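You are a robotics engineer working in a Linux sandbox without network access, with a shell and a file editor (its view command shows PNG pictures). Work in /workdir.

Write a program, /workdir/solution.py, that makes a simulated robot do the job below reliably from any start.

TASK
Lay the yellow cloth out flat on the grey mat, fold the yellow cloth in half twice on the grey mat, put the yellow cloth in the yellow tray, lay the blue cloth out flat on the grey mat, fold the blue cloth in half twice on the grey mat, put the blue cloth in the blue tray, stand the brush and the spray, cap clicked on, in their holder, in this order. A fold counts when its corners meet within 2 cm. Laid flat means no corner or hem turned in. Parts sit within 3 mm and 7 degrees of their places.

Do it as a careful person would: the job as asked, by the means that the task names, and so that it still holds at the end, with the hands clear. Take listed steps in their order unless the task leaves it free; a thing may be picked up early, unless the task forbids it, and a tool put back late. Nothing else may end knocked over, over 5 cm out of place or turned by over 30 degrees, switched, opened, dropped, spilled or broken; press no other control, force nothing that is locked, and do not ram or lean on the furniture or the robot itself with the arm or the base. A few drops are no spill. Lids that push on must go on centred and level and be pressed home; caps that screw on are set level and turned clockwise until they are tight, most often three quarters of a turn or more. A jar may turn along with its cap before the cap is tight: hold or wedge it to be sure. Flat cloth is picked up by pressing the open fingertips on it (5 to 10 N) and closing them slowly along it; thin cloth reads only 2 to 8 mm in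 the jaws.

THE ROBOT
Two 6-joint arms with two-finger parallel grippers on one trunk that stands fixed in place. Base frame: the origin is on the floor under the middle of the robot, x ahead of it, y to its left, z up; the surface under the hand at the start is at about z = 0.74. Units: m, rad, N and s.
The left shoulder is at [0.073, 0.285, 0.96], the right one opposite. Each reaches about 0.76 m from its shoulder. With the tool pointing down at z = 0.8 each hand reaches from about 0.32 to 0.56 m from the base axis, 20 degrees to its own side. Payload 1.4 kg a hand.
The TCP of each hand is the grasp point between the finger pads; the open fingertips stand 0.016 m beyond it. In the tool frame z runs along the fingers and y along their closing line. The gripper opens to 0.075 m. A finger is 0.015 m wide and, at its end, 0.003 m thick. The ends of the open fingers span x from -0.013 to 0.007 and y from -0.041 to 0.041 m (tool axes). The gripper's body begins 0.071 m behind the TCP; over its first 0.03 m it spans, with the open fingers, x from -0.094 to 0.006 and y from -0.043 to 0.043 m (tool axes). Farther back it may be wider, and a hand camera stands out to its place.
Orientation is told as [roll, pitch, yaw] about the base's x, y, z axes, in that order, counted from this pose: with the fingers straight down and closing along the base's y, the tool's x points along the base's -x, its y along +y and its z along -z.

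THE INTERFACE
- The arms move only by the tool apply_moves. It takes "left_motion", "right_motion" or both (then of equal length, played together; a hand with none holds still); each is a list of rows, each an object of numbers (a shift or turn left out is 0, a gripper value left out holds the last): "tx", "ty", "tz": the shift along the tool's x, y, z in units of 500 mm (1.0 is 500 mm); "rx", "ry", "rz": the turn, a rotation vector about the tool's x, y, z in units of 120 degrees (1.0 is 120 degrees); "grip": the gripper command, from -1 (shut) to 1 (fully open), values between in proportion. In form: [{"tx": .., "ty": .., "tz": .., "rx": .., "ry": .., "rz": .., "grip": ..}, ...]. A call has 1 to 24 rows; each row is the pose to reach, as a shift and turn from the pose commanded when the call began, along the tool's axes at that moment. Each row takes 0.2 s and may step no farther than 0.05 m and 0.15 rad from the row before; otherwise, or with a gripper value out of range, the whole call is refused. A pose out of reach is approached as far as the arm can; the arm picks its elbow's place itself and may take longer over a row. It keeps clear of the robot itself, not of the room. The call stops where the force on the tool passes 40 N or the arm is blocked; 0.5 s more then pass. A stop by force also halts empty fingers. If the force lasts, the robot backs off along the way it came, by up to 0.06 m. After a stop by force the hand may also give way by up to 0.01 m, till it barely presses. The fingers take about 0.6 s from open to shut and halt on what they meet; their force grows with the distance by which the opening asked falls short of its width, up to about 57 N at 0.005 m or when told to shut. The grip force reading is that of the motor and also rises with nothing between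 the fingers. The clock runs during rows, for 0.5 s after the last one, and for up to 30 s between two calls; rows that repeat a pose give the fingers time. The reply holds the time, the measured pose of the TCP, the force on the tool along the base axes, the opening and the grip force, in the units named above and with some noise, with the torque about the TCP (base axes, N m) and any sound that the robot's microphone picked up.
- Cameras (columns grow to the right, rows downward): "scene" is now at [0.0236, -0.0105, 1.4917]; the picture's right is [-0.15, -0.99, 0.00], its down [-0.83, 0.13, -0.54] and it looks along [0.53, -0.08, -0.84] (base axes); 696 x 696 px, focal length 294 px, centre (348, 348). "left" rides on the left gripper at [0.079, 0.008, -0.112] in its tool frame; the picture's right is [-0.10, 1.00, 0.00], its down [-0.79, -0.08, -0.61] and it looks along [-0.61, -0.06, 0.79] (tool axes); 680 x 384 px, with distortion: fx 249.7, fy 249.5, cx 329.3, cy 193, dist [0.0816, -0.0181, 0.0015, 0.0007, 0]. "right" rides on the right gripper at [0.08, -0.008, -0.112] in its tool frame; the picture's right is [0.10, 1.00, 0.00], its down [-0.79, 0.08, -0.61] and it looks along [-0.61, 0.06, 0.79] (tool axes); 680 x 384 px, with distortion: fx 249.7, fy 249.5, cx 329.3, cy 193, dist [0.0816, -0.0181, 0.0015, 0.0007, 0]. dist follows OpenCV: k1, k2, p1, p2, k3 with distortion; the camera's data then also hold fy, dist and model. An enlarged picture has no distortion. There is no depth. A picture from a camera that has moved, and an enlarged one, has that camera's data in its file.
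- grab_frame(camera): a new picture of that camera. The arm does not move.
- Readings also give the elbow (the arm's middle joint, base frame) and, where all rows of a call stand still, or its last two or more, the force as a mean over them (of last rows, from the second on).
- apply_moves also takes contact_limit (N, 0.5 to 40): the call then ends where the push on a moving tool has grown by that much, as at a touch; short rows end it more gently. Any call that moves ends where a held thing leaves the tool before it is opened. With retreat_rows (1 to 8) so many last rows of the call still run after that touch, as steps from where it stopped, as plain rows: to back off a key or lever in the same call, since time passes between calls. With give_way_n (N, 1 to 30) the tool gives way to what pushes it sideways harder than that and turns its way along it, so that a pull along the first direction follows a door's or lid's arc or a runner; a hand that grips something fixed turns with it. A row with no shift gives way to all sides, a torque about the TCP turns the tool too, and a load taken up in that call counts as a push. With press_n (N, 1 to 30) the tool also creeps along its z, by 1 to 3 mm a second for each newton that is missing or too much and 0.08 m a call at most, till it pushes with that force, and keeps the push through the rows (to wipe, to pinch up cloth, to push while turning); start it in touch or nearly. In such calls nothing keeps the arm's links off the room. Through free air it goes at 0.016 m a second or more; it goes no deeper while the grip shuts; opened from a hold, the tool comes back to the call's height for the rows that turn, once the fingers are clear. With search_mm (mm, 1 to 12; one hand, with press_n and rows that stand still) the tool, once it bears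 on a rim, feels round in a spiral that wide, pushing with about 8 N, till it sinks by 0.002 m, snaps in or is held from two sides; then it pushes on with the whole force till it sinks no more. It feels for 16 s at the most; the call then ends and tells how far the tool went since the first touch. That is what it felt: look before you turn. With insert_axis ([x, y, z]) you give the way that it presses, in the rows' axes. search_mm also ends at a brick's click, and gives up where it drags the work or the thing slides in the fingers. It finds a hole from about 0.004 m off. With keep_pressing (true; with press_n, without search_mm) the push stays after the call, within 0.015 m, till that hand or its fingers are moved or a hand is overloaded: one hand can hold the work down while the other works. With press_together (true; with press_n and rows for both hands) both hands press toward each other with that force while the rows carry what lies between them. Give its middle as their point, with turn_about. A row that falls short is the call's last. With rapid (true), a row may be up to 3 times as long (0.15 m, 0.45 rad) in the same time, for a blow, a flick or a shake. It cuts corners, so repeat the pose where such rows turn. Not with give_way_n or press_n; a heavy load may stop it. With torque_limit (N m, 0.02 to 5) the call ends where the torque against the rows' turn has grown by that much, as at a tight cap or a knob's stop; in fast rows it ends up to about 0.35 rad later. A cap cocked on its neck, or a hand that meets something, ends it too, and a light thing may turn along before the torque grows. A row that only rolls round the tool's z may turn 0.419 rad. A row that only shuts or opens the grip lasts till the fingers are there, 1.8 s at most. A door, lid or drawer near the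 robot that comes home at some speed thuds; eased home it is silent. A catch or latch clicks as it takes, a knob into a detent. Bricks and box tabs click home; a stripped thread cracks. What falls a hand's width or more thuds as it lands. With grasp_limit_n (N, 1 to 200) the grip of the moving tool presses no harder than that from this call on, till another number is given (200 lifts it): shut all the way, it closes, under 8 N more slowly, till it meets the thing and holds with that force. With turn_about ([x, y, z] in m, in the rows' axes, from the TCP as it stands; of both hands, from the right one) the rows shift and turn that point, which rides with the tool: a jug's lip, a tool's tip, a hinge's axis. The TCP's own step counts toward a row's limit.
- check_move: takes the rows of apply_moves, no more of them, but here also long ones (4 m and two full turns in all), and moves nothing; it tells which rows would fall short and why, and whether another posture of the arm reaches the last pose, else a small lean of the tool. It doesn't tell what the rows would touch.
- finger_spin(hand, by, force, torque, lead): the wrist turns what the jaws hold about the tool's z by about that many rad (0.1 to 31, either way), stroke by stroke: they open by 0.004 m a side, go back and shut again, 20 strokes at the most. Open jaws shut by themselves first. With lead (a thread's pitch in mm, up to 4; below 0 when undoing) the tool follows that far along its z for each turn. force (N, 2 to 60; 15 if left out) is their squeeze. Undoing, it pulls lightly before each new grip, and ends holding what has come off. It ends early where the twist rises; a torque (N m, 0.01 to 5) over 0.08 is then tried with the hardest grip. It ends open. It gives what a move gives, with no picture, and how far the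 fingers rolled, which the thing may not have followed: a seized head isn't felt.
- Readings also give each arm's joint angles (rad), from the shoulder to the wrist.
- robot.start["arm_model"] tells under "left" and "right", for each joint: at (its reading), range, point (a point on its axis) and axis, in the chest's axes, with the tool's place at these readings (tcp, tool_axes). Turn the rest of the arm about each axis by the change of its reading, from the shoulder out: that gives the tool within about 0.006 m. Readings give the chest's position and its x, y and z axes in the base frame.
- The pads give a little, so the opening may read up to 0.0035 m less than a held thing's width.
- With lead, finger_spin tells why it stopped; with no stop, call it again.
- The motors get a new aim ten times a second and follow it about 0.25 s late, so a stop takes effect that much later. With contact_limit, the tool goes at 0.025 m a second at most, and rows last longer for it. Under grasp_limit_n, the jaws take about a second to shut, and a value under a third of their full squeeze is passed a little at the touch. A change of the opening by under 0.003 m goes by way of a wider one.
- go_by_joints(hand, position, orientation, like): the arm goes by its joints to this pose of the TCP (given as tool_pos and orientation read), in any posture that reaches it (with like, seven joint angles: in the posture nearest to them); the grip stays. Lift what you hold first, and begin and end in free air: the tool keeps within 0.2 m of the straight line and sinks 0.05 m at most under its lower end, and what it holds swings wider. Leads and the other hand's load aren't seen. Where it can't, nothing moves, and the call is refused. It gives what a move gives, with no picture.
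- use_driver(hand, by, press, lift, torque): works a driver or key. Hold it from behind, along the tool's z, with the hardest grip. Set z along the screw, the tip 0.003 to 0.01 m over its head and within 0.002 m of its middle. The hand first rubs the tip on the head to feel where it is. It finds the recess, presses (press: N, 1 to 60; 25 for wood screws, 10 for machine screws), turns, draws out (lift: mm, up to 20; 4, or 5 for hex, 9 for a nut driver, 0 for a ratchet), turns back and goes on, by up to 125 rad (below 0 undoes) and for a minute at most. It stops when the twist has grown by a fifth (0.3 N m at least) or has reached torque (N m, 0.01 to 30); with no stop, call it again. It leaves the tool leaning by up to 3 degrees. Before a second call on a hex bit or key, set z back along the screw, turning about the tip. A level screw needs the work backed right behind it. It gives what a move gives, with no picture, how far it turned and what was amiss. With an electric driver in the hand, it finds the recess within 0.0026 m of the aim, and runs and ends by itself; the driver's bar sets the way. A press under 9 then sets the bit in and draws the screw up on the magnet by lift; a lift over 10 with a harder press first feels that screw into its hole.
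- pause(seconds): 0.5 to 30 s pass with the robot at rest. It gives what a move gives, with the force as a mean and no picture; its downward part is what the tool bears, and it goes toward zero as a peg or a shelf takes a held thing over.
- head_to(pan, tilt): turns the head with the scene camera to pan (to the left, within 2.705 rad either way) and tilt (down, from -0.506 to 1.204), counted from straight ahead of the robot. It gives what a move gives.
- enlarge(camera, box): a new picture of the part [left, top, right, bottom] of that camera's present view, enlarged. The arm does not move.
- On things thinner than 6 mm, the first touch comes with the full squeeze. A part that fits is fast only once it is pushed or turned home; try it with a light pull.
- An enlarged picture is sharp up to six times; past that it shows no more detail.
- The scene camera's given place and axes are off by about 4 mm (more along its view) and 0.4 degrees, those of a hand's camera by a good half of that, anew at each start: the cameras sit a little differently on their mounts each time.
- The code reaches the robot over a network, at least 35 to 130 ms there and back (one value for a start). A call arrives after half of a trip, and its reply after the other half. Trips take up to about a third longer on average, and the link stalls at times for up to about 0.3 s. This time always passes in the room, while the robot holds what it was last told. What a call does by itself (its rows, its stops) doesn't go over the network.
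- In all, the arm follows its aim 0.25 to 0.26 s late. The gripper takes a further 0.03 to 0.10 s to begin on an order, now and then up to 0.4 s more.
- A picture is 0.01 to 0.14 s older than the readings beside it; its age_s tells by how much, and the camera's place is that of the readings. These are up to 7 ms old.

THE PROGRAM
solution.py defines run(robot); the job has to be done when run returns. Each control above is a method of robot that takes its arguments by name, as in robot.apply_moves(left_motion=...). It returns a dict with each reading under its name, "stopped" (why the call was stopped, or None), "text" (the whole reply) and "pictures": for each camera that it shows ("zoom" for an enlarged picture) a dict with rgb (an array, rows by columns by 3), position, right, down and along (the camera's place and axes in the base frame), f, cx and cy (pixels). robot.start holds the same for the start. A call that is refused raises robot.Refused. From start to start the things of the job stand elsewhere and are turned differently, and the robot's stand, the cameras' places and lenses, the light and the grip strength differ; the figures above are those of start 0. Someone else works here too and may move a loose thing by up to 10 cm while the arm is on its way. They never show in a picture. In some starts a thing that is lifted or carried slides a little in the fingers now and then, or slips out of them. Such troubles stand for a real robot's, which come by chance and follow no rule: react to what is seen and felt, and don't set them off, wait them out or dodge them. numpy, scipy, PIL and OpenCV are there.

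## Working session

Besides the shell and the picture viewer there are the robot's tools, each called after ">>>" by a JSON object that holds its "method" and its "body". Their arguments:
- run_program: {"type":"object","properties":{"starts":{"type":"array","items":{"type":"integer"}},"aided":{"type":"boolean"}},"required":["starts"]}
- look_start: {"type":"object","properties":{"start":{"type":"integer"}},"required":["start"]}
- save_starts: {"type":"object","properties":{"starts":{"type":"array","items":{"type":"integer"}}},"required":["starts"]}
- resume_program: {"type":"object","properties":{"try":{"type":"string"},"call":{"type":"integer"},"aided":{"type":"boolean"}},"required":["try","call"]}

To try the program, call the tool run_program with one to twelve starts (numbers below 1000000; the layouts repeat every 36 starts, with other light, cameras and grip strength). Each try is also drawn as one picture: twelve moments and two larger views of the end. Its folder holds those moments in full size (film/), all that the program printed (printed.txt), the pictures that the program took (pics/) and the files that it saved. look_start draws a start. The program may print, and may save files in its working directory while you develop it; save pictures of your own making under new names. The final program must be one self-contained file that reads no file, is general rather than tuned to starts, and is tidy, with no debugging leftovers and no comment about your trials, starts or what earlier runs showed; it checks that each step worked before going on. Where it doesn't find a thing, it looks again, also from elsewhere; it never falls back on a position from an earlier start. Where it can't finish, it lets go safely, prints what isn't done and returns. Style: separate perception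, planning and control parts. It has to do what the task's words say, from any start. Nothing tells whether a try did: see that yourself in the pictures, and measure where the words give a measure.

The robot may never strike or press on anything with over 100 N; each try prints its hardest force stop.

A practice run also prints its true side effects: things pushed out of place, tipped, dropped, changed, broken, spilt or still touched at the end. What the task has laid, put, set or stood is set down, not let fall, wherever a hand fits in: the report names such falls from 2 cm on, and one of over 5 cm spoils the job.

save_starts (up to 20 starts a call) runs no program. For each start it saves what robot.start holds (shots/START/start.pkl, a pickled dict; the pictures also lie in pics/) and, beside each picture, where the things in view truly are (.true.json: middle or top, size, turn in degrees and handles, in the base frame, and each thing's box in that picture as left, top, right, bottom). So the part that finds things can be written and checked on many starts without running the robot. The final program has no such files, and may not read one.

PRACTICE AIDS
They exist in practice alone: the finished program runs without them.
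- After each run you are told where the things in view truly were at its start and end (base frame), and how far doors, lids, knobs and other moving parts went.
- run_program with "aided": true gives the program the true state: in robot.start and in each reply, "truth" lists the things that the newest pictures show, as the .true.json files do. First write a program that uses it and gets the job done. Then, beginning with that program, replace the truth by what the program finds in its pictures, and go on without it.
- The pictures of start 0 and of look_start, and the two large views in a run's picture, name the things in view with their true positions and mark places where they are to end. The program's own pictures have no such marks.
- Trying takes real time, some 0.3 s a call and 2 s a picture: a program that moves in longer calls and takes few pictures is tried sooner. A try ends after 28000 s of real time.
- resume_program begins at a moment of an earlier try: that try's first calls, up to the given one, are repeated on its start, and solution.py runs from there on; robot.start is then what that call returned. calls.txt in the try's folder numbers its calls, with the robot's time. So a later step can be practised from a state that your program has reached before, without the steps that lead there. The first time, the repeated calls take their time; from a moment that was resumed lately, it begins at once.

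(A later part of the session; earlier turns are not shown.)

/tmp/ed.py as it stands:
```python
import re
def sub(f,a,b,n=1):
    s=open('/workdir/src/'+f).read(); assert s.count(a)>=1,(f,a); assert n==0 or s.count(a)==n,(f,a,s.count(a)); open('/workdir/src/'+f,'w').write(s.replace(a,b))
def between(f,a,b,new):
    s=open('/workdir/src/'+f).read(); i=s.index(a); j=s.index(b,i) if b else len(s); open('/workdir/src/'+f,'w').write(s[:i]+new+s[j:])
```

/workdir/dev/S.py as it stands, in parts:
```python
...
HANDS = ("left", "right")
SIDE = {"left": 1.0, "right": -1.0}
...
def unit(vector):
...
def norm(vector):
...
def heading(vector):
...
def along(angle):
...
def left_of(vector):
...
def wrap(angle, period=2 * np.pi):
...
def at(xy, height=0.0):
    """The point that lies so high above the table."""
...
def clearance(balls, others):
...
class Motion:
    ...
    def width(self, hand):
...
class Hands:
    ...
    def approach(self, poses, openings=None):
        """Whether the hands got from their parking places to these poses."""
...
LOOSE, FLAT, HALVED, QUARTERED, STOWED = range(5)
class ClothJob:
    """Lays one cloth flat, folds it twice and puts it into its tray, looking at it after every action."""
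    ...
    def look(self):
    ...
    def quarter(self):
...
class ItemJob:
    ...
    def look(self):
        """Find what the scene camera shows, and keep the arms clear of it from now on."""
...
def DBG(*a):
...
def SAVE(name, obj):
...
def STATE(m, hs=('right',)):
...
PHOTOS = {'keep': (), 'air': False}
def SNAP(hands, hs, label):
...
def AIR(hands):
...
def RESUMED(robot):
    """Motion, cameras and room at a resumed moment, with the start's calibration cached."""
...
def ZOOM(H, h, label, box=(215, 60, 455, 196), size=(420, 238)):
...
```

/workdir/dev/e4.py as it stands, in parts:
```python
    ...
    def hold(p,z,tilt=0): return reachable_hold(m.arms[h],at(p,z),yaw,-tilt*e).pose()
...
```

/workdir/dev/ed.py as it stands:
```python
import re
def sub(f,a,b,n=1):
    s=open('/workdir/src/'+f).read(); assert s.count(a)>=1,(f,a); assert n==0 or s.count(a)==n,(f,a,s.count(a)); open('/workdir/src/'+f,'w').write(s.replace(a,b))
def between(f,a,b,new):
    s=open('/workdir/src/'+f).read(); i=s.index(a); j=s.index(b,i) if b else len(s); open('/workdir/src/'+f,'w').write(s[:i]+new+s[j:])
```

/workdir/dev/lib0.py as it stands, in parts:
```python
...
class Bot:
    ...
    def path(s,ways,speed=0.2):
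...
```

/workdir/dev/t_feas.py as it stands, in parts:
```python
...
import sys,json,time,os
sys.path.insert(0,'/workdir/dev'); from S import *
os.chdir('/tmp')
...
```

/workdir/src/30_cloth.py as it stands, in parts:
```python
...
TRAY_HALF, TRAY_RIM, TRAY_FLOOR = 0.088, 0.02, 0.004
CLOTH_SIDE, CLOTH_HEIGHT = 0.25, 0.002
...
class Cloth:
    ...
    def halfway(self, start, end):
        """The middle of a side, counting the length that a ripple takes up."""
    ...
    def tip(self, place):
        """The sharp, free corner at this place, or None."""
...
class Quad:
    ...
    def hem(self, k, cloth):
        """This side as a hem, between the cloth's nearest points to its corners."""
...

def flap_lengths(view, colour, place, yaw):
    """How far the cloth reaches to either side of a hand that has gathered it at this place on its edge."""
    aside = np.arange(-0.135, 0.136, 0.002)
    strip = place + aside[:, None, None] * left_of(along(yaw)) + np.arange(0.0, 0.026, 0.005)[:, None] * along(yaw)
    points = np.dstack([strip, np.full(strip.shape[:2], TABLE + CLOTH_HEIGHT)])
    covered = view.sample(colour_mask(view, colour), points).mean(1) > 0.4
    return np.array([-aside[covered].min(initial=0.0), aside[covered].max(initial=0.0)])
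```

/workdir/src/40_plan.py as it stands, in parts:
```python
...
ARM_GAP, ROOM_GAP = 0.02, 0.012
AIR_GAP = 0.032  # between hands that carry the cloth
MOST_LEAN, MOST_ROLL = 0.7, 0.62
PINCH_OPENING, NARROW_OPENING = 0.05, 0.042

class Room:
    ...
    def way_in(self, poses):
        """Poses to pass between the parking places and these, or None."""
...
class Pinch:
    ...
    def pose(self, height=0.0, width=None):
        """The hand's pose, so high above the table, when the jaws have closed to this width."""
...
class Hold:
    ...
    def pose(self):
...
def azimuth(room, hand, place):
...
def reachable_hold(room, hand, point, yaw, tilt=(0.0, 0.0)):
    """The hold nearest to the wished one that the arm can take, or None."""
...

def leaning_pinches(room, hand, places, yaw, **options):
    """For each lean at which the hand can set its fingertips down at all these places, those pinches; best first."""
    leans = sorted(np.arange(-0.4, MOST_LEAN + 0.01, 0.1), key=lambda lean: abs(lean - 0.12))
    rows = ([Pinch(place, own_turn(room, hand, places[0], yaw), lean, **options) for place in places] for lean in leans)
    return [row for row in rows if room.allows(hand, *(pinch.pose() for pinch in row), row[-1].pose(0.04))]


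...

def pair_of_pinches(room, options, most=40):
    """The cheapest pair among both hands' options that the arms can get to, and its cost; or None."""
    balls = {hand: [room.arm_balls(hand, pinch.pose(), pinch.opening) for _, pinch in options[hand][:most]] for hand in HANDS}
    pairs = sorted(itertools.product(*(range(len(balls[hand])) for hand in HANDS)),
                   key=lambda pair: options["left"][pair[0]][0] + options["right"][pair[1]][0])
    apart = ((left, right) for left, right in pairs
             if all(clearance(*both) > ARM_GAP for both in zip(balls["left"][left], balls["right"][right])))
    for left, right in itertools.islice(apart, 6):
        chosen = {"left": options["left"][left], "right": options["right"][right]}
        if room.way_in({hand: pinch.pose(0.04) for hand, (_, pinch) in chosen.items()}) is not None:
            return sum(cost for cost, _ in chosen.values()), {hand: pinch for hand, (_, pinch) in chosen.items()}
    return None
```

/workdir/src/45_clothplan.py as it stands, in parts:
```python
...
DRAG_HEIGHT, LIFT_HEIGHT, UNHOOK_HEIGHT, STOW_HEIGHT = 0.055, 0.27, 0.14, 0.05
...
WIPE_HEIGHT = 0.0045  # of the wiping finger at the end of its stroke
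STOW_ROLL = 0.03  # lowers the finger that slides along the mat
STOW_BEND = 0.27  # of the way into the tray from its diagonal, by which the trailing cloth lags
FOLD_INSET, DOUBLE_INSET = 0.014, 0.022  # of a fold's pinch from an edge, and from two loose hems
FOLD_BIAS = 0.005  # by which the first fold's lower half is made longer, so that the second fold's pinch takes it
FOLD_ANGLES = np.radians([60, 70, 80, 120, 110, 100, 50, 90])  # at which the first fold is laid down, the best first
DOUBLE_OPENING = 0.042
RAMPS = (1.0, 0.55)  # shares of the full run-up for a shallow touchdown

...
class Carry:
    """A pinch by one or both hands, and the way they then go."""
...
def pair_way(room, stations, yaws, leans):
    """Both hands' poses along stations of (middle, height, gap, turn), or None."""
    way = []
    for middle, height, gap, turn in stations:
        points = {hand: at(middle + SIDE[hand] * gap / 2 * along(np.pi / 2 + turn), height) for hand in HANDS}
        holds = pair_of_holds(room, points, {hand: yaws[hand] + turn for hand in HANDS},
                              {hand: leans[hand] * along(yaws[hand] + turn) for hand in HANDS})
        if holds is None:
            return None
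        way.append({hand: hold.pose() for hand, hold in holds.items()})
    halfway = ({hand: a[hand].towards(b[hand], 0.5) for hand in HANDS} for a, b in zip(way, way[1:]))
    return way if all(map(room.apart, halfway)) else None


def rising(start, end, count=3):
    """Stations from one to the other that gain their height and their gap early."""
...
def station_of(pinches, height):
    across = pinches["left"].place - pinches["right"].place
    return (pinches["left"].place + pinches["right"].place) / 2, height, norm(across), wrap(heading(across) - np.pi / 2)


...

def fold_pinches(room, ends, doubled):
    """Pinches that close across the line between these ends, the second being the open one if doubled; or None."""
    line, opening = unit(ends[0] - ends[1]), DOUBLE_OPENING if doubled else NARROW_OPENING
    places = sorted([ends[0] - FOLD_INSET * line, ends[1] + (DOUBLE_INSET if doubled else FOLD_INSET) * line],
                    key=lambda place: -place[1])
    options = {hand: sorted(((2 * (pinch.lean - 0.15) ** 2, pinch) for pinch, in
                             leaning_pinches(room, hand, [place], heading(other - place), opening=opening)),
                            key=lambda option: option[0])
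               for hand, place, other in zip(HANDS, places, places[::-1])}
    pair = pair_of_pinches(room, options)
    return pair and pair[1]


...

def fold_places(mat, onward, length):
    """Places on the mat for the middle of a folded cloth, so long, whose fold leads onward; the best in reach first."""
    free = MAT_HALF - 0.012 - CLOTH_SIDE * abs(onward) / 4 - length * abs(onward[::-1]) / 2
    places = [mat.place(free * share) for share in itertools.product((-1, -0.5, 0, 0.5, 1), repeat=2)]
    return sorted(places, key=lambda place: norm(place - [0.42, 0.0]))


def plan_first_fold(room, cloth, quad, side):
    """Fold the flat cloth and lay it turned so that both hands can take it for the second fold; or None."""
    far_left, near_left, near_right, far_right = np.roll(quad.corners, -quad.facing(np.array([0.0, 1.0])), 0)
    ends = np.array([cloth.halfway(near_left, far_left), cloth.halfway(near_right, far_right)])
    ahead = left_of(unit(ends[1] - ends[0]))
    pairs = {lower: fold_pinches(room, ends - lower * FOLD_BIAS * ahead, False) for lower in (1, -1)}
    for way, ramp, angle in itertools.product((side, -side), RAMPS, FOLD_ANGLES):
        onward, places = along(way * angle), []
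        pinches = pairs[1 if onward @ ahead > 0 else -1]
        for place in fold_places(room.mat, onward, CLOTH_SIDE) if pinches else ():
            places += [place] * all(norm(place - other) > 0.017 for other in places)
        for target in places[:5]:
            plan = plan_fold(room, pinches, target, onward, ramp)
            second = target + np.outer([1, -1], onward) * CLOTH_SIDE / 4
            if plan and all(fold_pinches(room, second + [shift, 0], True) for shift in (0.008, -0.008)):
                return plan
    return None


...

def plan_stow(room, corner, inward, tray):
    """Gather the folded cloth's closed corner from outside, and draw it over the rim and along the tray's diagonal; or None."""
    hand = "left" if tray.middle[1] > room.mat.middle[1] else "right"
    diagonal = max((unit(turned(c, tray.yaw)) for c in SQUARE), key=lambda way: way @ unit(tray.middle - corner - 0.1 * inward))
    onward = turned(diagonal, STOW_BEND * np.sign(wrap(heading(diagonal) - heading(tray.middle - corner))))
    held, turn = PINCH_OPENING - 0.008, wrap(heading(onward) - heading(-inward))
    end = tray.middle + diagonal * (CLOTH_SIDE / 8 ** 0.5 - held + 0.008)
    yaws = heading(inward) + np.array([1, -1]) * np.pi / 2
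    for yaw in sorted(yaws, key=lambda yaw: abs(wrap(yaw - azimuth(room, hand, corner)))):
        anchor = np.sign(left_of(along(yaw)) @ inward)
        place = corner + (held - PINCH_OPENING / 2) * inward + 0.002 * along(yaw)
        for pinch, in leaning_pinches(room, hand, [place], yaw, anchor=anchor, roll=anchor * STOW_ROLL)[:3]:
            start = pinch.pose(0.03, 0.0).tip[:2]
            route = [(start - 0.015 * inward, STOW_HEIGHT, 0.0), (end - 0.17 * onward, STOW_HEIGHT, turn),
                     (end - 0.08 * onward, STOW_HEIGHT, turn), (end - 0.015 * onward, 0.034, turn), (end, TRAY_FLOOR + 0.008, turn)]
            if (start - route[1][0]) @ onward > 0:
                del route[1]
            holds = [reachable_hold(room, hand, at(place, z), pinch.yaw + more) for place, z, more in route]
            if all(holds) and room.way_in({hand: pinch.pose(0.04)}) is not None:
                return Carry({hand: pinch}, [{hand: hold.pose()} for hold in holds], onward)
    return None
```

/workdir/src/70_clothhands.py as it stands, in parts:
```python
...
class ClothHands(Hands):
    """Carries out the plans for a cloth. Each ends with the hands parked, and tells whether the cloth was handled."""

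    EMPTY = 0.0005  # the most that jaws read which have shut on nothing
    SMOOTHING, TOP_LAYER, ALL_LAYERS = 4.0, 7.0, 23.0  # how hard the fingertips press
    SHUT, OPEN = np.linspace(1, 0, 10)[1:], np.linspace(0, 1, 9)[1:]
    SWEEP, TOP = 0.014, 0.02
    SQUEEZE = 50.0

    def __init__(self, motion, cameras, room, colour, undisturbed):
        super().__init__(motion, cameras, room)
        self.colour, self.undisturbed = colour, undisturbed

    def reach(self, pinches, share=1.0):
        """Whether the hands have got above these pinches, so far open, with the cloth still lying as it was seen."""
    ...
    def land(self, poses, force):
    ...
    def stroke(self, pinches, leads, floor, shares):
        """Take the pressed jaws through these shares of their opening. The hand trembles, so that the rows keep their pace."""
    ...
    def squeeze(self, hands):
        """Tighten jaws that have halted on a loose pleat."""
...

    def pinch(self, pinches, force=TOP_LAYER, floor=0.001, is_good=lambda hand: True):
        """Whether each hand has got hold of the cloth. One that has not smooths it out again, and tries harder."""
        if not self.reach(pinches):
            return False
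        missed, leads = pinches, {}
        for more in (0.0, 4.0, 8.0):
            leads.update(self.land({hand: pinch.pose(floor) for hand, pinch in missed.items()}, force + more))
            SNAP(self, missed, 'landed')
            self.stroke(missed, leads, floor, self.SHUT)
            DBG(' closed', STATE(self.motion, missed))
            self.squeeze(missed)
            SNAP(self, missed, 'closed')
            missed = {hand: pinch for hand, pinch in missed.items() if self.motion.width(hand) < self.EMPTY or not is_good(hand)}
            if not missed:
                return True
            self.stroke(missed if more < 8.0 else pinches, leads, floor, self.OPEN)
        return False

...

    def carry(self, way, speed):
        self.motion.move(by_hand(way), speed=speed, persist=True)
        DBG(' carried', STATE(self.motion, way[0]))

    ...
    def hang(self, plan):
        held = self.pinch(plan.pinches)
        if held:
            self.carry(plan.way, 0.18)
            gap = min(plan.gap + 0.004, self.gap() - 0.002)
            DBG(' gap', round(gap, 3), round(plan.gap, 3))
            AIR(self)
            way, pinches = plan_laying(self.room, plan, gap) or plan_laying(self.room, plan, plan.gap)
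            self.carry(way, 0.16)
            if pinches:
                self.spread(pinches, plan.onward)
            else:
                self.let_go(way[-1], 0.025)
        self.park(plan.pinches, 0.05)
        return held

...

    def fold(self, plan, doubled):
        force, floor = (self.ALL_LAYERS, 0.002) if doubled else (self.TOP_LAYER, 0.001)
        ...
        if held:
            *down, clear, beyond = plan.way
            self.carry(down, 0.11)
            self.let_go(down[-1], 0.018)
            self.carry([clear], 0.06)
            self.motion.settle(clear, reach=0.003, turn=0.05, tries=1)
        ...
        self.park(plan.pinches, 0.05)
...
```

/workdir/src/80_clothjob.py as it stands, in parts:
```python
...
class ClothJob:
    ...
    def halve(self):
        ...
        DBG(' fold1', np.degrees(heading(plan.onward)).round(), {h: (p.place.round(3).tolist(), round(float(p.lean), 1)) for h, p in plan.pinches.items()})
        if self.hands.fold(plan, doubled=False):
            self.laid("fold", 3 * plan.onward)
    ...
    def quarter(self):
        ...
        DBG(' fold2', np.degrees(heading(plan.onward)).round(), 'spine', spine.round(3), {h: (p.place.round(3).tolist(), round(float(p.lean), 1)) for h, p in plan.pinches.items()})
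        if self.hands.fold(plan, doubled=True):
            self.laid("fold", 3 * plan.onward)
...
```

```bash
cd /workdir; cat > /tmp/ed1.py <<'E'
import sys; sys.path.insert(0,'/workdir/dev')
from ed import *
F='45_clothplan.py'
sub(F,'''    """Both hands' poses along stations of (middle, height, gap, turn), or None."""
    way = []
    for middle, height, gap, turn in stations:
        points = {hand: at(middle + SIDE[hand] * gap / 2 * along(np.pi / 2 + turn), height) for hand in HANDS}
''','''    """Both hands' poses along stations of (middle, height, gap, turn), which may be given per hand; or None."""
    way = []
    for station in stations:
        points = {}
        for hand in HANDS:
            middle, height, gap, turn = station[hand] if isinstance(station, dict) else station
            points[hand] = at(middle + SIDE[hand] * gap / 2 * along(np.pi / 2 + turn), height)
''')
sub(F,'''    across = pinches["left"].place - pinches["right"].place
    return (pinches["left"].place + pinches["right"].place) / 2, height, norm(across), wrap(heading(across) - np.pi / 2)
''','''    left, right = (pinches[hand].pose(0.0, 0.0).tip[:2] for hand in HANDS)
    return (left + right) / 2, height, norm(left - right), wrap(heading(left - right) - np.pi / 2)
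''')
between(F,'def fold_pinches(','def fold_places(','''def pinches_across(room, hand, place, inward, leans):
    """Pinches, with their costs, that gather a pleat along the crease that runs inward from this place."""
    rows = leaning_pinches(room, hand, [place + FOLD_INSET * inward], heading(inward), leans, opening=NARROW_OPENING)
    return [(2 * (pinch.lean - 0.15) ** 2, pinch) for pinch, in rows]


def edge_pinches(room, hand, edge, inward, held, opening):
    """Pinches in which one finger pins the cloth so far inside this edge, and the other sweeps all its layers in from the mat."""
    pinches = []
    for yaw in sorted(heading(inward) + np.array([1, -1]) * np.pi / 2, key=lambda yaw: abs(wrap(yaw - azimuth(room, hand, edge)))):
        anchor = np.sign(left_of(along(yaw)) @ inward)
        place = edge + (held - opening / 2) * inward + 0.002 * along(yaw)
        pinches += [row[-1] for row in leaning_pinches(room, hand, [place], yaw, opening=opening, anchor=anchor, roll=anchor * EDGE_ROLL)[:3]]
    return pinches


def first_pinches(room, left, right):
    """Pinches at these ends of the first crease, or None."""
    inward = unit(right - left)
    pair = pair_of_pinches(room, {hand: pinches_across(room, hand, end, SIDE[hand] * inward, LEANS) for hand, end in zip(HANDS, (left, right))})
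    return pair and pair[1]


def second_pinches(room, spine, hem):
    """Pinches at these ends of the second crease: across it at the spine, and from the edge at the two loose hems; or None."""
    inward, (spine_hand, hem_hand) = unit(hem - spine), HANDS[::1 if spine[1] > hem[1] else -1]
    options = {spine_hand: pinches_across(room, spine_hand, spine, inward, SPINE_LEANS),
               hem_hand: [(2 * (pinch.lean - 0.1) ** 2, pinch) for pinch in edge_pinches(room, hem_hand, hem, -inward, HEM_HELD, HEM_OPENING)]}
    pair = pair_of_pinches(room, options, gap=FOLD_GAP)
    return pair and pair[1]


def fold_stations(start, pinch, target, onward, ramp):
    """One hand's way from the pinch to where the doubled cloth lies with its middle at target."""
    gap, turn = start[2] + 0.003, start[3] + wrap(heading(onward) - start[3], np.pi)
    pleat = EDGE_PLEAT if pinch.anchor else pinch.opening / 2
    length = CLOTH_SIDE / 2 - pleat
    end = target + onward * (length - CLOTH_SIDE / 4)
    steps = [(length + 0.11 * ramp, length + 0.02), (length + 0.015 + 0.05 * ramp, length + 0.003), (length + 0.02, length - 0.015),
             (length / 2 + 0.03, length / 2), (0.055, 0.03), (0.016, 0.026), (0.0, 0.009),
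             (-0.004, 0.013), (-pleat - 0.008, 0.014)]  # the open jaws topple the pleat, clear of the upper layer
    stations = [(end - onward * short, height, gap, turn) for short, height in steps]
    return rising((start[0], length + 0.025, gap, start[3]), stations[0], 2) + stations[1:]


def plan_fold(room, pinches, target, onward, ramp):
    """Lift a cloth double by pinches on its middle line and lay it down with its middle at target; or None."""
    start = station_of(pinches, 0.03)
    stations = [dict(zip(HANDS, pair)) for pair in zip(*(fold_stations(start, pinches[hand], target, onward, ramp) for hand in HANDS))]
    yaws, leans = ({hand: value(pinch) for hand, pinch in pinches.items()}
                   for value in (lambda pinch: pinch.yaw - start[3], lambda pinch: pinch.lean))
    way = pair_way(room, stations[2:3], yaws, leans) and pair_way(room, stations[-1:], yaws, leans) and pair_way(room, stations, yaws, leans)
    return way and Carry(pinches, [{hand: pinch.pose(0.03, 0.0) for hand, pinch in pinches.items()}] + way, onward)


''')
between(F,'    ends = np.array([cloth.halfway(near_left','def plan_stow(','''    pinches = first_pinches(room, cloth.halfway(near_left, far_left), cloth.halfway(near_right, far_right))
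    for way, ramp, angle in itertools.product((side, -side), RAMPS, FOLD_ANGLES) if pinches else ():
        onward, places = along(way * angle), []
        for place in fold_places(room.mat, onward, CLOTH_SIDE):
            places += [place] * all(norm(place - other) > 0.017 for other in places)
        for target in places[:5]:
            plan = plan_fold(room, pinches, target, onward, ramp)
            second = target + np.outer([1, -1], onward) * CLOTH_SIDE / 4
            if plan and all(second_pinches(room, *(second + [shift, 0])) for shift in (0.008, -0.008)):
                return plan
    return None


def plan_second_fold(room, spine, hem, tray):
    """Fold the once-folded cloth across, and lay it so that it can be drawn to the tray by its closed corner; or None."""
    pinches = second_pinches(room, spine, hem - HEM_BIAS * left_of(unit(hem - spine)) * np.sign(spine[1] - hem[1]))
    side, closed = np.sign(tray.middle[1] - room.mat.middle[1]), np.sign(spine[1] - hem[1]) * np.pi / 4
    for ramp, angle in itertools.product(RAMPS, side * np.radians([45, 60, 25, 10, -10]) - closed) if pinches else ():
        outward = along(angle + closed)
        places = fold_places(room.mat, along(angle), CLOTH_SIDE / 2)
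        for target in sorted(places, key=lambda place: norm(place - room.mat.place([-0.04, 0.05 * side]))):
            plan = along(angle) @ left_of(hem - spine) * closed > 0 and plan_fold(room, pinches, target, along(angle), ramp)
            if plan and plan_stow(room, target + (CLOTH_SIDE / 8 ** 0.5 + 0.008) * outward, -outward, tray):
                return plan
    return None


''')
between(F,'    yaws = heading(inward) + np.array([1, -1]) * np.pi / 2\n    for yaw in sorted(yaws',None,'''    for pinch in edge_pinches(room, hand, corner, inward, held, PINCH_OPENING):
        start = pinch.pose(0.03, 0.0).tip[:2]
        route = [(start - 0.015 * inward, STOW_HEIGHT, 0.0), (end - 0.17 * onward, STOW_HEIGHT, turn),
                 (end - 0.08 * onward, STOW_HEIGHT, turn), (end - 0.015 * onward, 0.034, turn), (end, TRAY_FLOOR + 0.008, turn)]
        if (start - route[1][0]) @ onward > 0:
            del route[1]
        holds = [reachable_hold(room, hand, at(place, z), pinch.yaw + more) for place, z, more in route]
        if all(holds) and room.way_in({hand: pinch.pose(0.04)}) is not None:
            return Carry({hand: pinch}, [{hand: hold.pose()} for hold in holds], onward)
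    return None
''')
sub(F,'STOW_ROLL = 0.03  # lowers','EDGE_ROLL = 0.03  # lowers')
between(F,'FOLD_INSET, DOUBLE_INSET','FOLD_ANGLES','''FOLD_INSET = 0.014  # of a fold's pinch from the edge
HEM_HELD, HEM_OPENING, EDGE_PLEAT, HEM_BIAS = 0.028, 0.042, 0.006, 0.003
FOLD_GAP, SPINE_LEANS = 0.014, (0.6, 0.7, 0.8)
''')
sub(F,'DOUBLE_OPENING = 0.042\n','')
P='40_plan.py'
sub(P,'MOST_LEAN, MOST_ROLL = 0.7, 0.62\n','LEANS, MOST_ROLL = sorted(np.arange(-0.4, 0.71, 0.1), key=lambda lean: abs(lean - 0.12)), 0.62\n')
sub(P,'def leaning_pinches(room, hand, places, yaw, **options):','def leaning_pinches(room, hand, places, yaw, leans=LEANS, **options):')
sub(P,'    leans = sorted(np.arange(-0.4, MOST_LEAN + 0.01, 0.1), key=lambda lean: abs(lean - 0.12))\n','')
sub(P,'def pair_of_pinches(room, options, most=40):','def pair_of_pinches(room, options, most=40, gap=ARM_GAP):')
sub(P,'clearance(*both) > ARM_GAP','clearance(*both) > gap')
H='70_clothhands.py'
between(H,'    def pinch(self','    def carry(','''    def pinch(self, pinches, floor=0.001):
        """Whether each hand has got hold of the cloth. One that has not smooths it out again, and tries harder."""
        if not self.reach(pinches):
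            return False
        missed, leads = pinches, {}
        for more in (0.0, 4.0, 8.0):
            leads.update(self.land({hand: pinch.pose(floor) for hand, pinch in missed.items()}, self.PINCHING + more))
            SNAP(self, missed, 'landed')
            self.stroke(missed, leads, floor, self.SHUT)
            DBG(' closed', STATE(self.motion, missed))
            self.squeeze(missed)
            SNAP(self, missed, 'closed')
            missed = {hand: pinch for hand, pinch in missed.items() if self.motion.width(hand) < self.EMPTY}
            if not missed:
                return True
            self.stroke(missed if more < 8.0 else pinches, leads, floor, self.OPEN)
        return False

''')
sub(H,'SMOOTHING, TOP_LAYER, ALL_LAYERS = 4.0, 7.0, 23.0','SMOOTHING, PINCHING = 4.0, 7.0')
between(H,'    def fold(self','        if held:\n            *down','''    def fold(self, plan):
        held = self.pinch(plan.pinches)
''')
sub(H,'''            self.carry(down, 0.11)
''','''            if PHOTOS['air']: self.carry(down[:2], 0.11); AIR(self); SNAP(self, plan.pinches, 'lifted'); down = down[2:]  #DEV
            self.carry(down, 0.11)
''')
sub('80_clothjob.py','plan, doubled=False','plan'); sub('80_clothjob.py','plan, doubled=True','plan')
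between('30_cloth.py','\n\ndef flap_lengths',None,'')
E
python3 /tmp/ed1.py; grep -n MOST_LEAN src/*; python3 build.py dev/e24.py; sed -i 's/^def ramp_of.*/def ramp_of(p): return round((norm(np.mean([p.way[-9][h].tip[:2]-p.way[-7][h].tip[:2] for h in HANDS],0))+0.02)\/0.11,1)/' dev/t_feas.py; (python3 dev/t_feas.py 0.383 0.433 > /tmp/o1 & python3 dev/t_feas.py 0.483 0.533 > /tmp/o2; wait); cat /tmp/o1 /tmp/o2
```

```text
[ 0.383 -0.04 ] | f1 (60, 0.6) f2 (0, 1.0) [0.06 0.05] st (30, 0.2) | f1 (-60, 0.6) f2 (0, 1.0) [ 0.06 -0.05] st (-30, 0.1) 6s
[0.383 0.01 ] | f1 (60, 0.6) f2 (0, 1.0) [0.06 0.05] st (30, 0.1) | f1 (-60, 0.6) f2 (0, 1.0) [ 0.06 -0.05] st (-30, 0.1) 7s
[0.383 0.06 ] | f1 (60, 0.6) f2 (0, 1.0) [0.06 0.05] st (30, 0.1) | f1 (-60, 0.6) f2 (0, 1.0) [ 0.06 -0.05] st (-30, 0.2) 8s
[0.383 0.11 ] | f1 (60, 0.6) f2 (0, 1.0) [0.06 0.05] st (30, 0.1) | f1 (-60, 0.6) f2 (0, 1.0) [ 0.06 -0.05] st (-30, 0.3) 6s
[0.383 0.16 ] | f1 (60, 0.6) f2 (0, 1.0) [0.06 0.05] st (30, 0.1) | f1 (60, 0.6) f2 (-70, 1.0) [0.04 0.03] st (-30, 0.7) 46s
[ 0.433 -0.04 ] | f1 (60, 1.0) f2 (0, 1.0) [0.01 0.05] st (30, 0.2) | f1 (-60, 1.0) f2 (0, 1.0) [ 0.01 -0.05] st (-30, 0.1) 2s
[0.433 0.01 ] | f1 (60, 1.0) f2 (0, 1.0) [0.01 0.05] st (30, 0.1) | f1 (-60, 1.0) f2 (0, 1.0) [ 0.01 -0.05] st (-30, 0.1) 2s
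[0.433 0.06 ] | f1 (60, 1.0) f2 (0, 1.0) [0.01 0.05] st (30, 0.1) | f1 (-60, 1.0) f2 (0, 1.0) [ 0.01 -0.05] st (-30, 0.2) 2s
[0.433 0.11 ] | f1 (60, 1.0) f2 (0, 1.0) [0.01 0.05] st (30, 0.1) | f1 (-70, 1.0) f2 (0, 1.0) [ 0.01 -0.05] st (-30, 0.3) 2s
[0.433 0.16 ] | f1 (70, 1.0) f2 (0, 1.0) [0.01 0.05] st (30, 0.1) | f1 (-120, 1.0) f2 (0, 1.0) [ 0.01 -0.05] st (-30, 0.4) 3s
[ 0.483 -0.04 ] | f1 (70, 1.0) f2 (0, 1.0) [-0.04  0.05] st (30, 0.2) | f1 (-60, 1.0) f2 (0, 1.0) [-0.04 -0.05] st (-30, 0.1) 3s
[0.483 0.01 ] | f1 (70, 1.0) f2 (0, 1.0) [-0.04  0.05] st (30, 0.1) | f1 (-70, 1.0) f2 (0, 1.0) [-0.04 -0.05] st (-30, 0.1) 3s
[0.483 0.06 ] | f1 (60, 1.0) f2 (0, 1.0) [-0.04  0.05] st (30, 0.1) | f1 (-70, 1.0) f2 (0, 1.0) [-0.04 -0.05] st (-30, 0.2) 3s
[0.483 0.11 ] | f1 (60, 1.0) f2 (0, 1.0) [-0.04  0.05] st (30, 0.1) | f1 (-70, 1.0) f2 (0, 1.0) [-0.04 -0.05] st (-30, 0.3) 2s
[0.483 0.16 ] | f1 (70, 1.0) f2 (0, 1.0) [-0.04  0.05] st (30, 0.1) | f1 (-120, 0.5) f2 (0, 1.0) [-0.04 -0.05] st (-30, 0.5) 7s
[ 0.533 -0.04 ] | f1 (80, 1.0) f2 (0, 1.0) [-0.04  0.05] st (30, 0.4) | f1 (-80, 1.0) f2 (0, 1.0) [-0.04 -0.05] st (-30, 0.3) 7s
[0.533 0.01 ] | f1 (80, 1.0) f2 (0, 1.0) [-0.04  0.05] st (30, 0.3) | f1 (-80, 1.0) f2 (0, 1.0) [-0.04 -0.05] st (-30, 0.3) 6s
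[0.533 0.06 ] | f1 (80, 1.0) f2 (0, 1.0) [-0.04  0.05] st (30, 0.2) | f1 (-80, 1.0) f2 (0, 1.0) [-0.04 -0.05] st (-30, 0.4) 5s
[0.533 0.11 ] | f1 (120, 1.0) f2 (0, 1.0) [-0.04  0.05] st (30, 0.2) | f1 (-80, 1.0) f2 (0, 1.0) [-0.04 -0.05] st (-30, 0.5) 4s
[0.533 0.16 ] | f1 None | f1 None 0s
```

```bash
cd /workdir; grep -n "fold1" runs/048_start12/log.txt | cut -c1-200; cp runs/048_start12/cal.pk cal/12.pk; cat > dev/e25.py <<'E'
SPINE = {12: 60}
def CORNER(job):
    """look from above and a low close look at the open corner"""
    H = job.hands; q = job.quad; k = int(np.argmin(q.corners @ (job.spine + job.crease))); p = q.corners[k]; h = 'right' if job.side > 0 else 'left'
    for yaw in (heading(q.inward(k)), heading(q.inward(k)) - 0.4 * job.side):
        hold = reachable_hold(job.room, h, at(p + 0.015 * q.inward(k), 0.05), yaw, 0.45 * along(yaw))
        if hold and H.approach({h: hold.pose()}, {h: 0.07}):
            SAVE('corner', ZOOM(H, h, 'corner', (150, 0, 530, 215), (760, 430))); break
def DEV_HOOK(job): pass
def run(robot):
    try:
        no = int(_os.getcwd().split('start')[-1].split('_')[0])
        m, c, room = RESUMED(robot)
        job = ClothJob(m, c, room, 'yellow', 1); job.look(); job.spine = along(np.radians(SPINE[no])); job.state = HALVED
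        PHOTOS['keep'] = ('landed', 'closed', 'lifted', 'down'); PHOTOS['air'] = True
        job.quarter(); job.look(); CORNER(job)
    except Exception:
        import traceback; DBG(traceback.format_exc())
E
python3 build.py dev/e25.py
```

```text
24: fold1 60.0 [0.0, -0.35] {'left': ([0.431, 0.16], 0.2), 'right': ([0.434, -0.063], 0.2)}
31:SEEN yellow fold1 d012 A=326 len [257, 126, 253, 129] cgap [1, 4, 1, 2] hgap 5 tips [0.8, 0.8, 0.3, 0.9] over -17 [#92 t=134.8 real=318]
```

>>> {"method": "resume_program", "body": {"try": "048_start12", "call": 90}}

```text
start 12: the program ran to its end; ended at 169 s after 36 calls; force stops 0; side effects: none; picture: runs/050_start12/film.png
truly, at the start (base frame, m): yellow cloth middle [0.353, 0.289, 0.754]; grey mat top [0.433, 0.06, 0.74], turned -90.0 degrees; yellow tray top [0.573, 0.332, 0.744], turned -90.0 degrees; blue cloth middle [0.369, -0.241, 0.755]; blue tray top [0.573, -0.212, 0.744], turned -90.0 degrees; screen spray middle [0.317, -0.435, 0.786], turned 21.0 degrees; dust brush middle [0.304, -0.31, 0.787], turned 169.0 degrees; spray cap middle [0.384, -0.343, 0.754], turned -131.0 degrees; blue tray middle [0.573, -0.212, 0.75], turned -90.0 degrees
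truly, at the end (base frame, m): yellow cloth middle [0.429, 0.103, 0.747]; grey mat top [0.433, 0.06, 0.74], turned -90.0 degrees; yellow tray top [0.573, 0.332, 0.744], turned -90.0 degrees; blue cloth middle [0.369, -0.241, 0.755]; dust brush middle [0.304, -0.31, 0.787], turned 169.0 degrees; spray cap middle [0.384, -0.343, 0.754], turned -131.0 degrees; blue tray middle [0.573, -0.212, 0.75], turned -90.0 degrees; yellow tray middle [0.573, 0.332, 0.75], turned -90.0 degrees
```

```bash
cd /workdir; cat > dev/last.sh <<'E'
d=$(ls -d runs/[0-9]* | tail -1); cut -c1-250 $d/log.txt | tail -n +2; python3 dev/mo.py ${1:-4} ${2:-440} $d/d*.jpg
E
sh dev/last.sh; cat dev/mo.py
```

```text
 TRAY yellow [0.143 0.274] 0.0
SEEN yellow heap d002 A=327 len [258, 127, 254, 128] cgap [1, 4, 1, 3] hgap 3 tips [0.9, 0.7, 0.4, 0.8] over -12 [#7 t=133.1 real=266]
 fold2 -0.0 spine [0.471 0.073] {'left': ([0.465, 0.061], 0.6), 'right': ([0.421, -0.037], 0.1)}
 landed 7.0 l [0.465 0.061] z=1.8 tilt=0.0 w=41.6 g=0 F=[-1.  1. 11.] | r [ 0.421 -0.037] z=-1.3 tilt=1.6 w=41.9 g=0 F=[-1. -1. 10.] t=140.3 #11 miss [[0.0, 0.8], [-0.3, -0.7]]
 closed l [0.457 0.062] z=1.7 tilt=-1.9 w=2.3 g=22 F=[ 0.  2. 10.] | r [ 0.428 -0.021] z=-0.4 tilt=0.4 w=2.1 g=16 F=[-3. -4.  9.] t=143.0 #14
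 squeezed l [0.457 0.062] z=1.7 tilt=-1.9 w=1.7 g=59 F=[ 2.  0. 11.] | r [ 0.428 -0.021] z=-0.3 tilt=0.1 w=1.7 g=59 F=[-3. -4.  9.] t=143.8 #15
 carried l [0.461 0.062] z=120.9 tilt=4.2 w=1.7 g=59 F=[ 5. -1. -1.] | r [ 0.431 -0.019] z=142.2 tilt=16.6 w=1.7 g=59 F=[ 3.  2. -1.] t=146.7 #18
 carried l [0.478 0.151] z=8.9 tilt=-4.6 w=1.7 g=59 F=[-8.  0.  3.] | r [0.493 0.065] z=12.9 tilt=19.0 w=1.7 g=59 F=[-9. -5.  1.] t=154.2 #23
 carried l [0.48  0.153] z=7.3 tilt=1.0 w=17.7 g=0 F=[ 5.  0. -2.] | r [0.494 0.064] z=7.5 tilt=19.1 w=17.6 g=0 F=[ 9.  5. -2.] t=158.2 #28
 carried l [0.506 0.152] z=11.4 tilt=0.3 w=17.7 g=0 F=[-9. -1.  2.] | r [0.507 0.065] z=16.2 tilt=19.2 w=17.6 g=0 F=[-6. -5.  1.] t=160.3 #30
SEEN yellow fold2 d009 A=186 len [158, 130, 134, 136] cgap [26, 10, 4, 7] hgap 21 tips [0.0, 0.1, 0.5, 0.0] over -61 [#34 t=165.3 real=421]
"""mo.py cols width files... -> /tmp/a.png (rows as high as their highest picture)"""
import sys
from PIL import Image,ImageDraw
cols,w=int(sys.argv[1]),int(sys.argv[2]); ims=[]
for f in sys.argv[3:]:
    i=Image.open(f).convert('RGB'); i=i.resize((w,int(i.size[1]*w/i.size[0])),Image.LANCZOS); p=f.split('/'); ImageDraw.Draw(i).text((2,1),p[-2].replace('start','')+' '+p[-1][1:-4],fill=(255,80,255)); ims.append(i)
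rows=[ims[k:k+cols] for k in range(0,len(ims),cols)]; H=[max(i.size[1] for i in r) for r in rows]
W=Image.new('RGB',(w*min(cols,len(ims)),sum(H)))
for r,row in enumerate(rows):
    for c,i in enumerate(row): W.paste(i,(c*w,sum(H[:r])))
W.save('/tmp/a.png')
```

View /tmp/a.png

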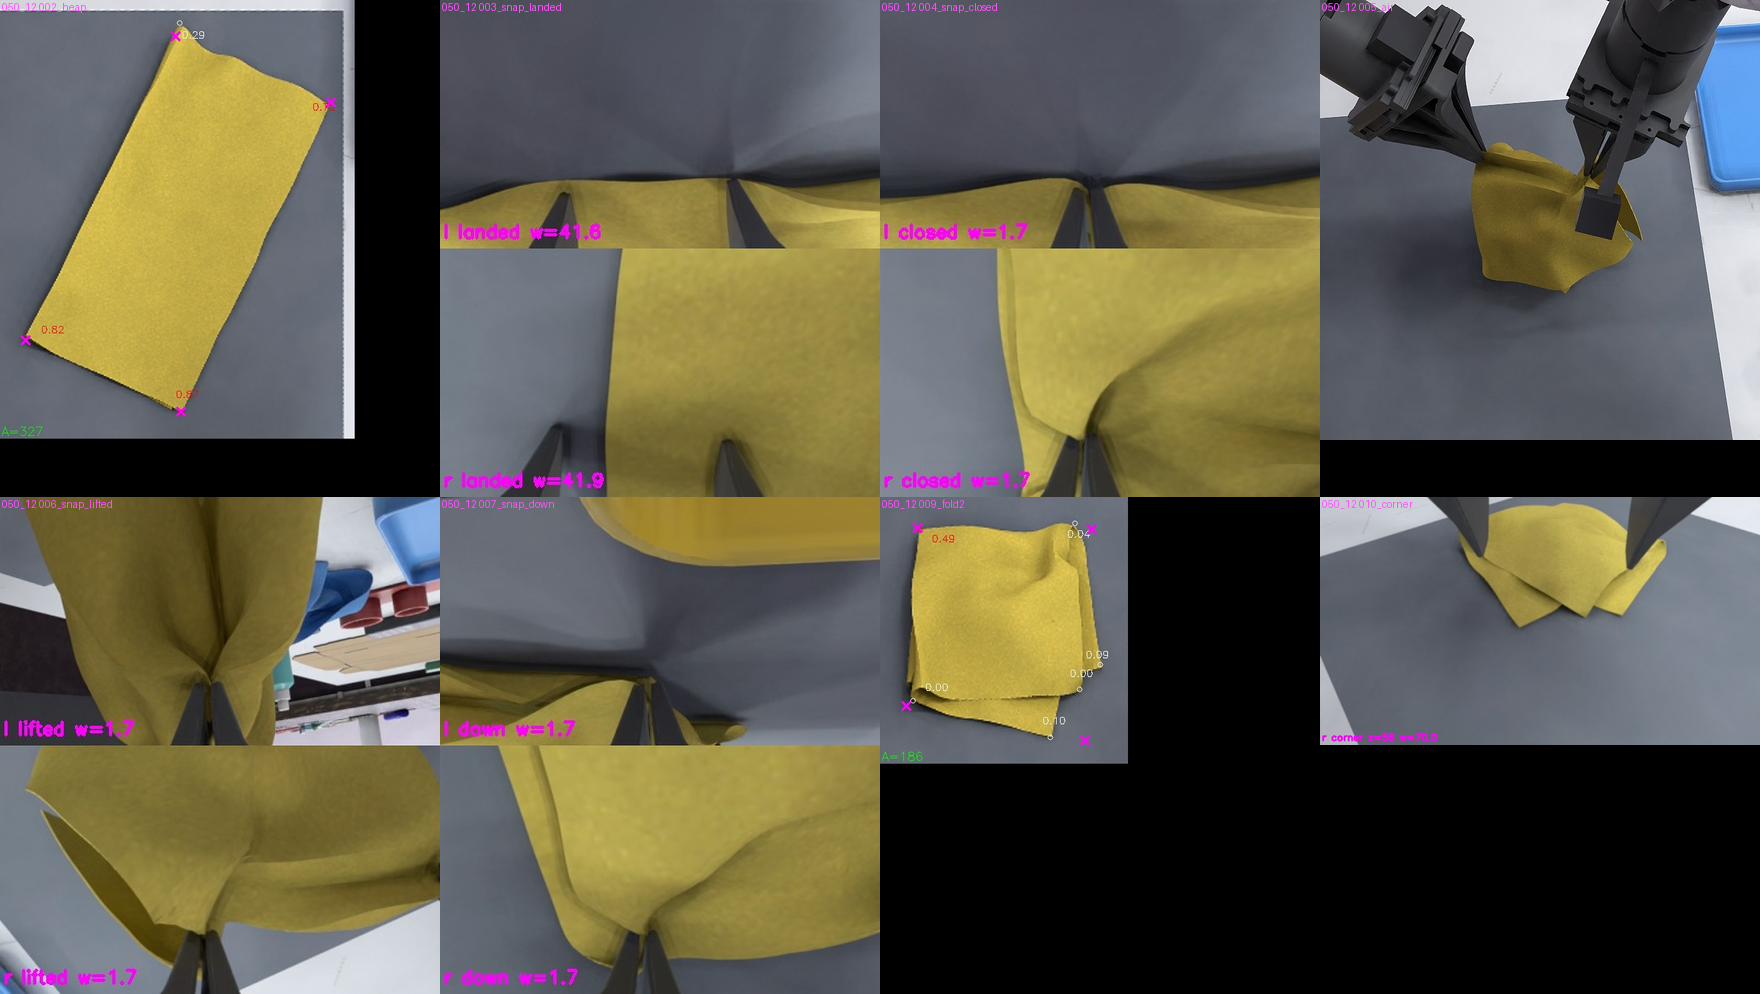

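```bash
cd /workdir; cat > /tmp/ed1.py <<'E'
import sys; sys.path.insert(0,'/workdir/dev')
from ed import *
F='45_clothplan.py'
sub(F,'def edge_pinches(room, hand, edge, inward, held, opening):','def edge_pinches(room, hand, edge, inward, held, opening, roll):')
sub(F,'roll=anchor * EDGE_ROLL','roll=anchor * roll')
sub(F,'HEM_HELD, HEM_OPENING)]','HEM_HELD, HEM_OPENING, HEM_ROLL)]')
sub(F,'held, PINCH_OPENING):','held, PINCH_OPENING, STOW_ROLL):')
sub(F,'EDGE_ROLL = 0.03 ','STOW_ROLL, HEM_ROLL = 0.03, 0.17 ')
E
python3 /tmp/ed1.py; python3 build.py dev/e25.py
```

```text
(no output)
```

>>> {"method": "resume_program", "body": {"try": "048_start12", "call": 90}}

```text
start 12: the program ran to its end; ended at 171 s after 39 calls; force stops 0; side effects: none; picture: runs/051_start12/film.png
truly, at the start (base frame, m): yellow cloth middle [0.353, 0.289, 0.754]; grey mat top [0.433, 0.06, 0.74], turned -90.0 degrees; yellow tray top [0.573, 0.332, 0.744], turned -90.0 degrees; blue cloth middle [0.369, -0.241, 0.755]; blue tray top [0.573, -0.212, 0.744], turned -90.0 degrees; screen spray middle [0.317, -0.435, 0.786], turned 21.0 degrees; dust brush middle [0.304, -0.31, 0.787], turned 169.0 degrees; spray cap middle [0.384, -0.343, 0.754], turned -131.0 degrees; blue tray middle [0.573, -0.212, 0.75], turned -90.0 degrees
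truly, at the end (base frame, m): yellow cloth middle [0.441, 0.013, 0.742]; grey mat top [0.433, 0.06, 0.74], turned -90.0 degrees; yellow tray top [0.573, 0.332, 0.744], turned -90.0 degrees; blue cloth middle [0.369, -0.241, 0.755]; blue tray top [0.573, -0.212, 0.744], turned -90.0 degrees; screen spray middle [0.317, -0.435, 0.786], turned 21.0 degrees; dust brush middle [0.304, -0.31, 0.787], turned 169.0 degrees; spray cap middle [0.384, -0.343, 0.754], turned -131.0 degrees
```

```bash
cd /workdir; sh dev/last.sh 4 400
```

```text
 TRAY yellow [0.143 0.274] -0.0
SEEN yellow heap d002 A=327 len [258, 127, 254, 128] cgap [1, 4, 1, 3] hgap 3 tips [0.9, 0.7, 0.4, 0.8] over -12 [#7 t=133.1 real=15]
 fold2 -0.0 spine [0.471 0.073] {'left': ([0.465, 0.061], 0.6), 'right': ([0.421, -0.037], 0.1)}
 landed 7.0 l [0.467 0.058] z=2.1 tilt=0.5 w=41.6 g=0 F=[1. 1. 9.] | r [ 0.418 -0.039] z=1.7 tilt=8.8 w=41.8 g=0 F=[-0. -0. 10.] t=141.8 #13 miss [[1.8, -2.5], [-3.6, -2.6]]
 closed l [0.465 0.058] z=2.2 tilt=-0.1 w=2.0 g=16 F=[-2.  1.  9.] | r [ 0.422 -0.026] z=-1.0 tilt=6.3 w=0.0 g=45 F=[-3. -4. 11.] t=144.5 #16
 squeezed l [0.465 0.058] z=2.3 tilt=-0.1 w=1.6 g=60 F=[2. 0. 9.] | r [ 0.422 -0.026] z=-1.0 tilt=6.3 w=0.0 g=45 F=[-2. -5. 10.] t=145.3 #17
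 landed 11.0 r [ 0.419 -0.039] z=1.2 tilt=9.1 w=41.5 g=0 F=[-2.  0. 14.] t=152.0 #24 miss [[-2.5, -2.1]]
 closed r [ 0.418 -0.032] z=-1.6 tilt=5.0 w=0.0 g=46 F=[-4. -4. 15.] t=154.5 #26
 landed 15.0 r [ 0.414 -0.043] z=0.8 tilt=8.2 w=41.5 g=0 F=[ 3.  2. 14.] t=160.5 #31 miss [[-7.1, -6.2]]
 closed r [ 0.415 -0.036] z=-1.5 tilt=4.5 w=0.0 g=41 F=[-2. -4. 16.] t=163.0 #33
SEEN yellow heap d010 A=318 len [259, 126, 236, 133] cgap [9, 7, 7, 0] hgap 6 tips [1.0, 0.7, 0.4, 0.9] over -12 [#39 t=170.2 real=179]
Traceback (most recent call last):
  File "solution.py", line 3021, in run
    job.quarter(); job.look(); CORNER(job)
                               ~~~~~~^^^^^
  File "solution.py", line 3009, in CORNER
    H = job.hands; q = job.quad; k = int(np.argmin(q.corners @ (job.spine + job.crease))); p = q.corners[k]; h = 'right' if job.side > 0 else 'left'
                                                                ~~~~~~~~~~^~~~~~~~~~~~
TypeError: unsupported operand type(s) for +: 'float' and 'NoneType'
```

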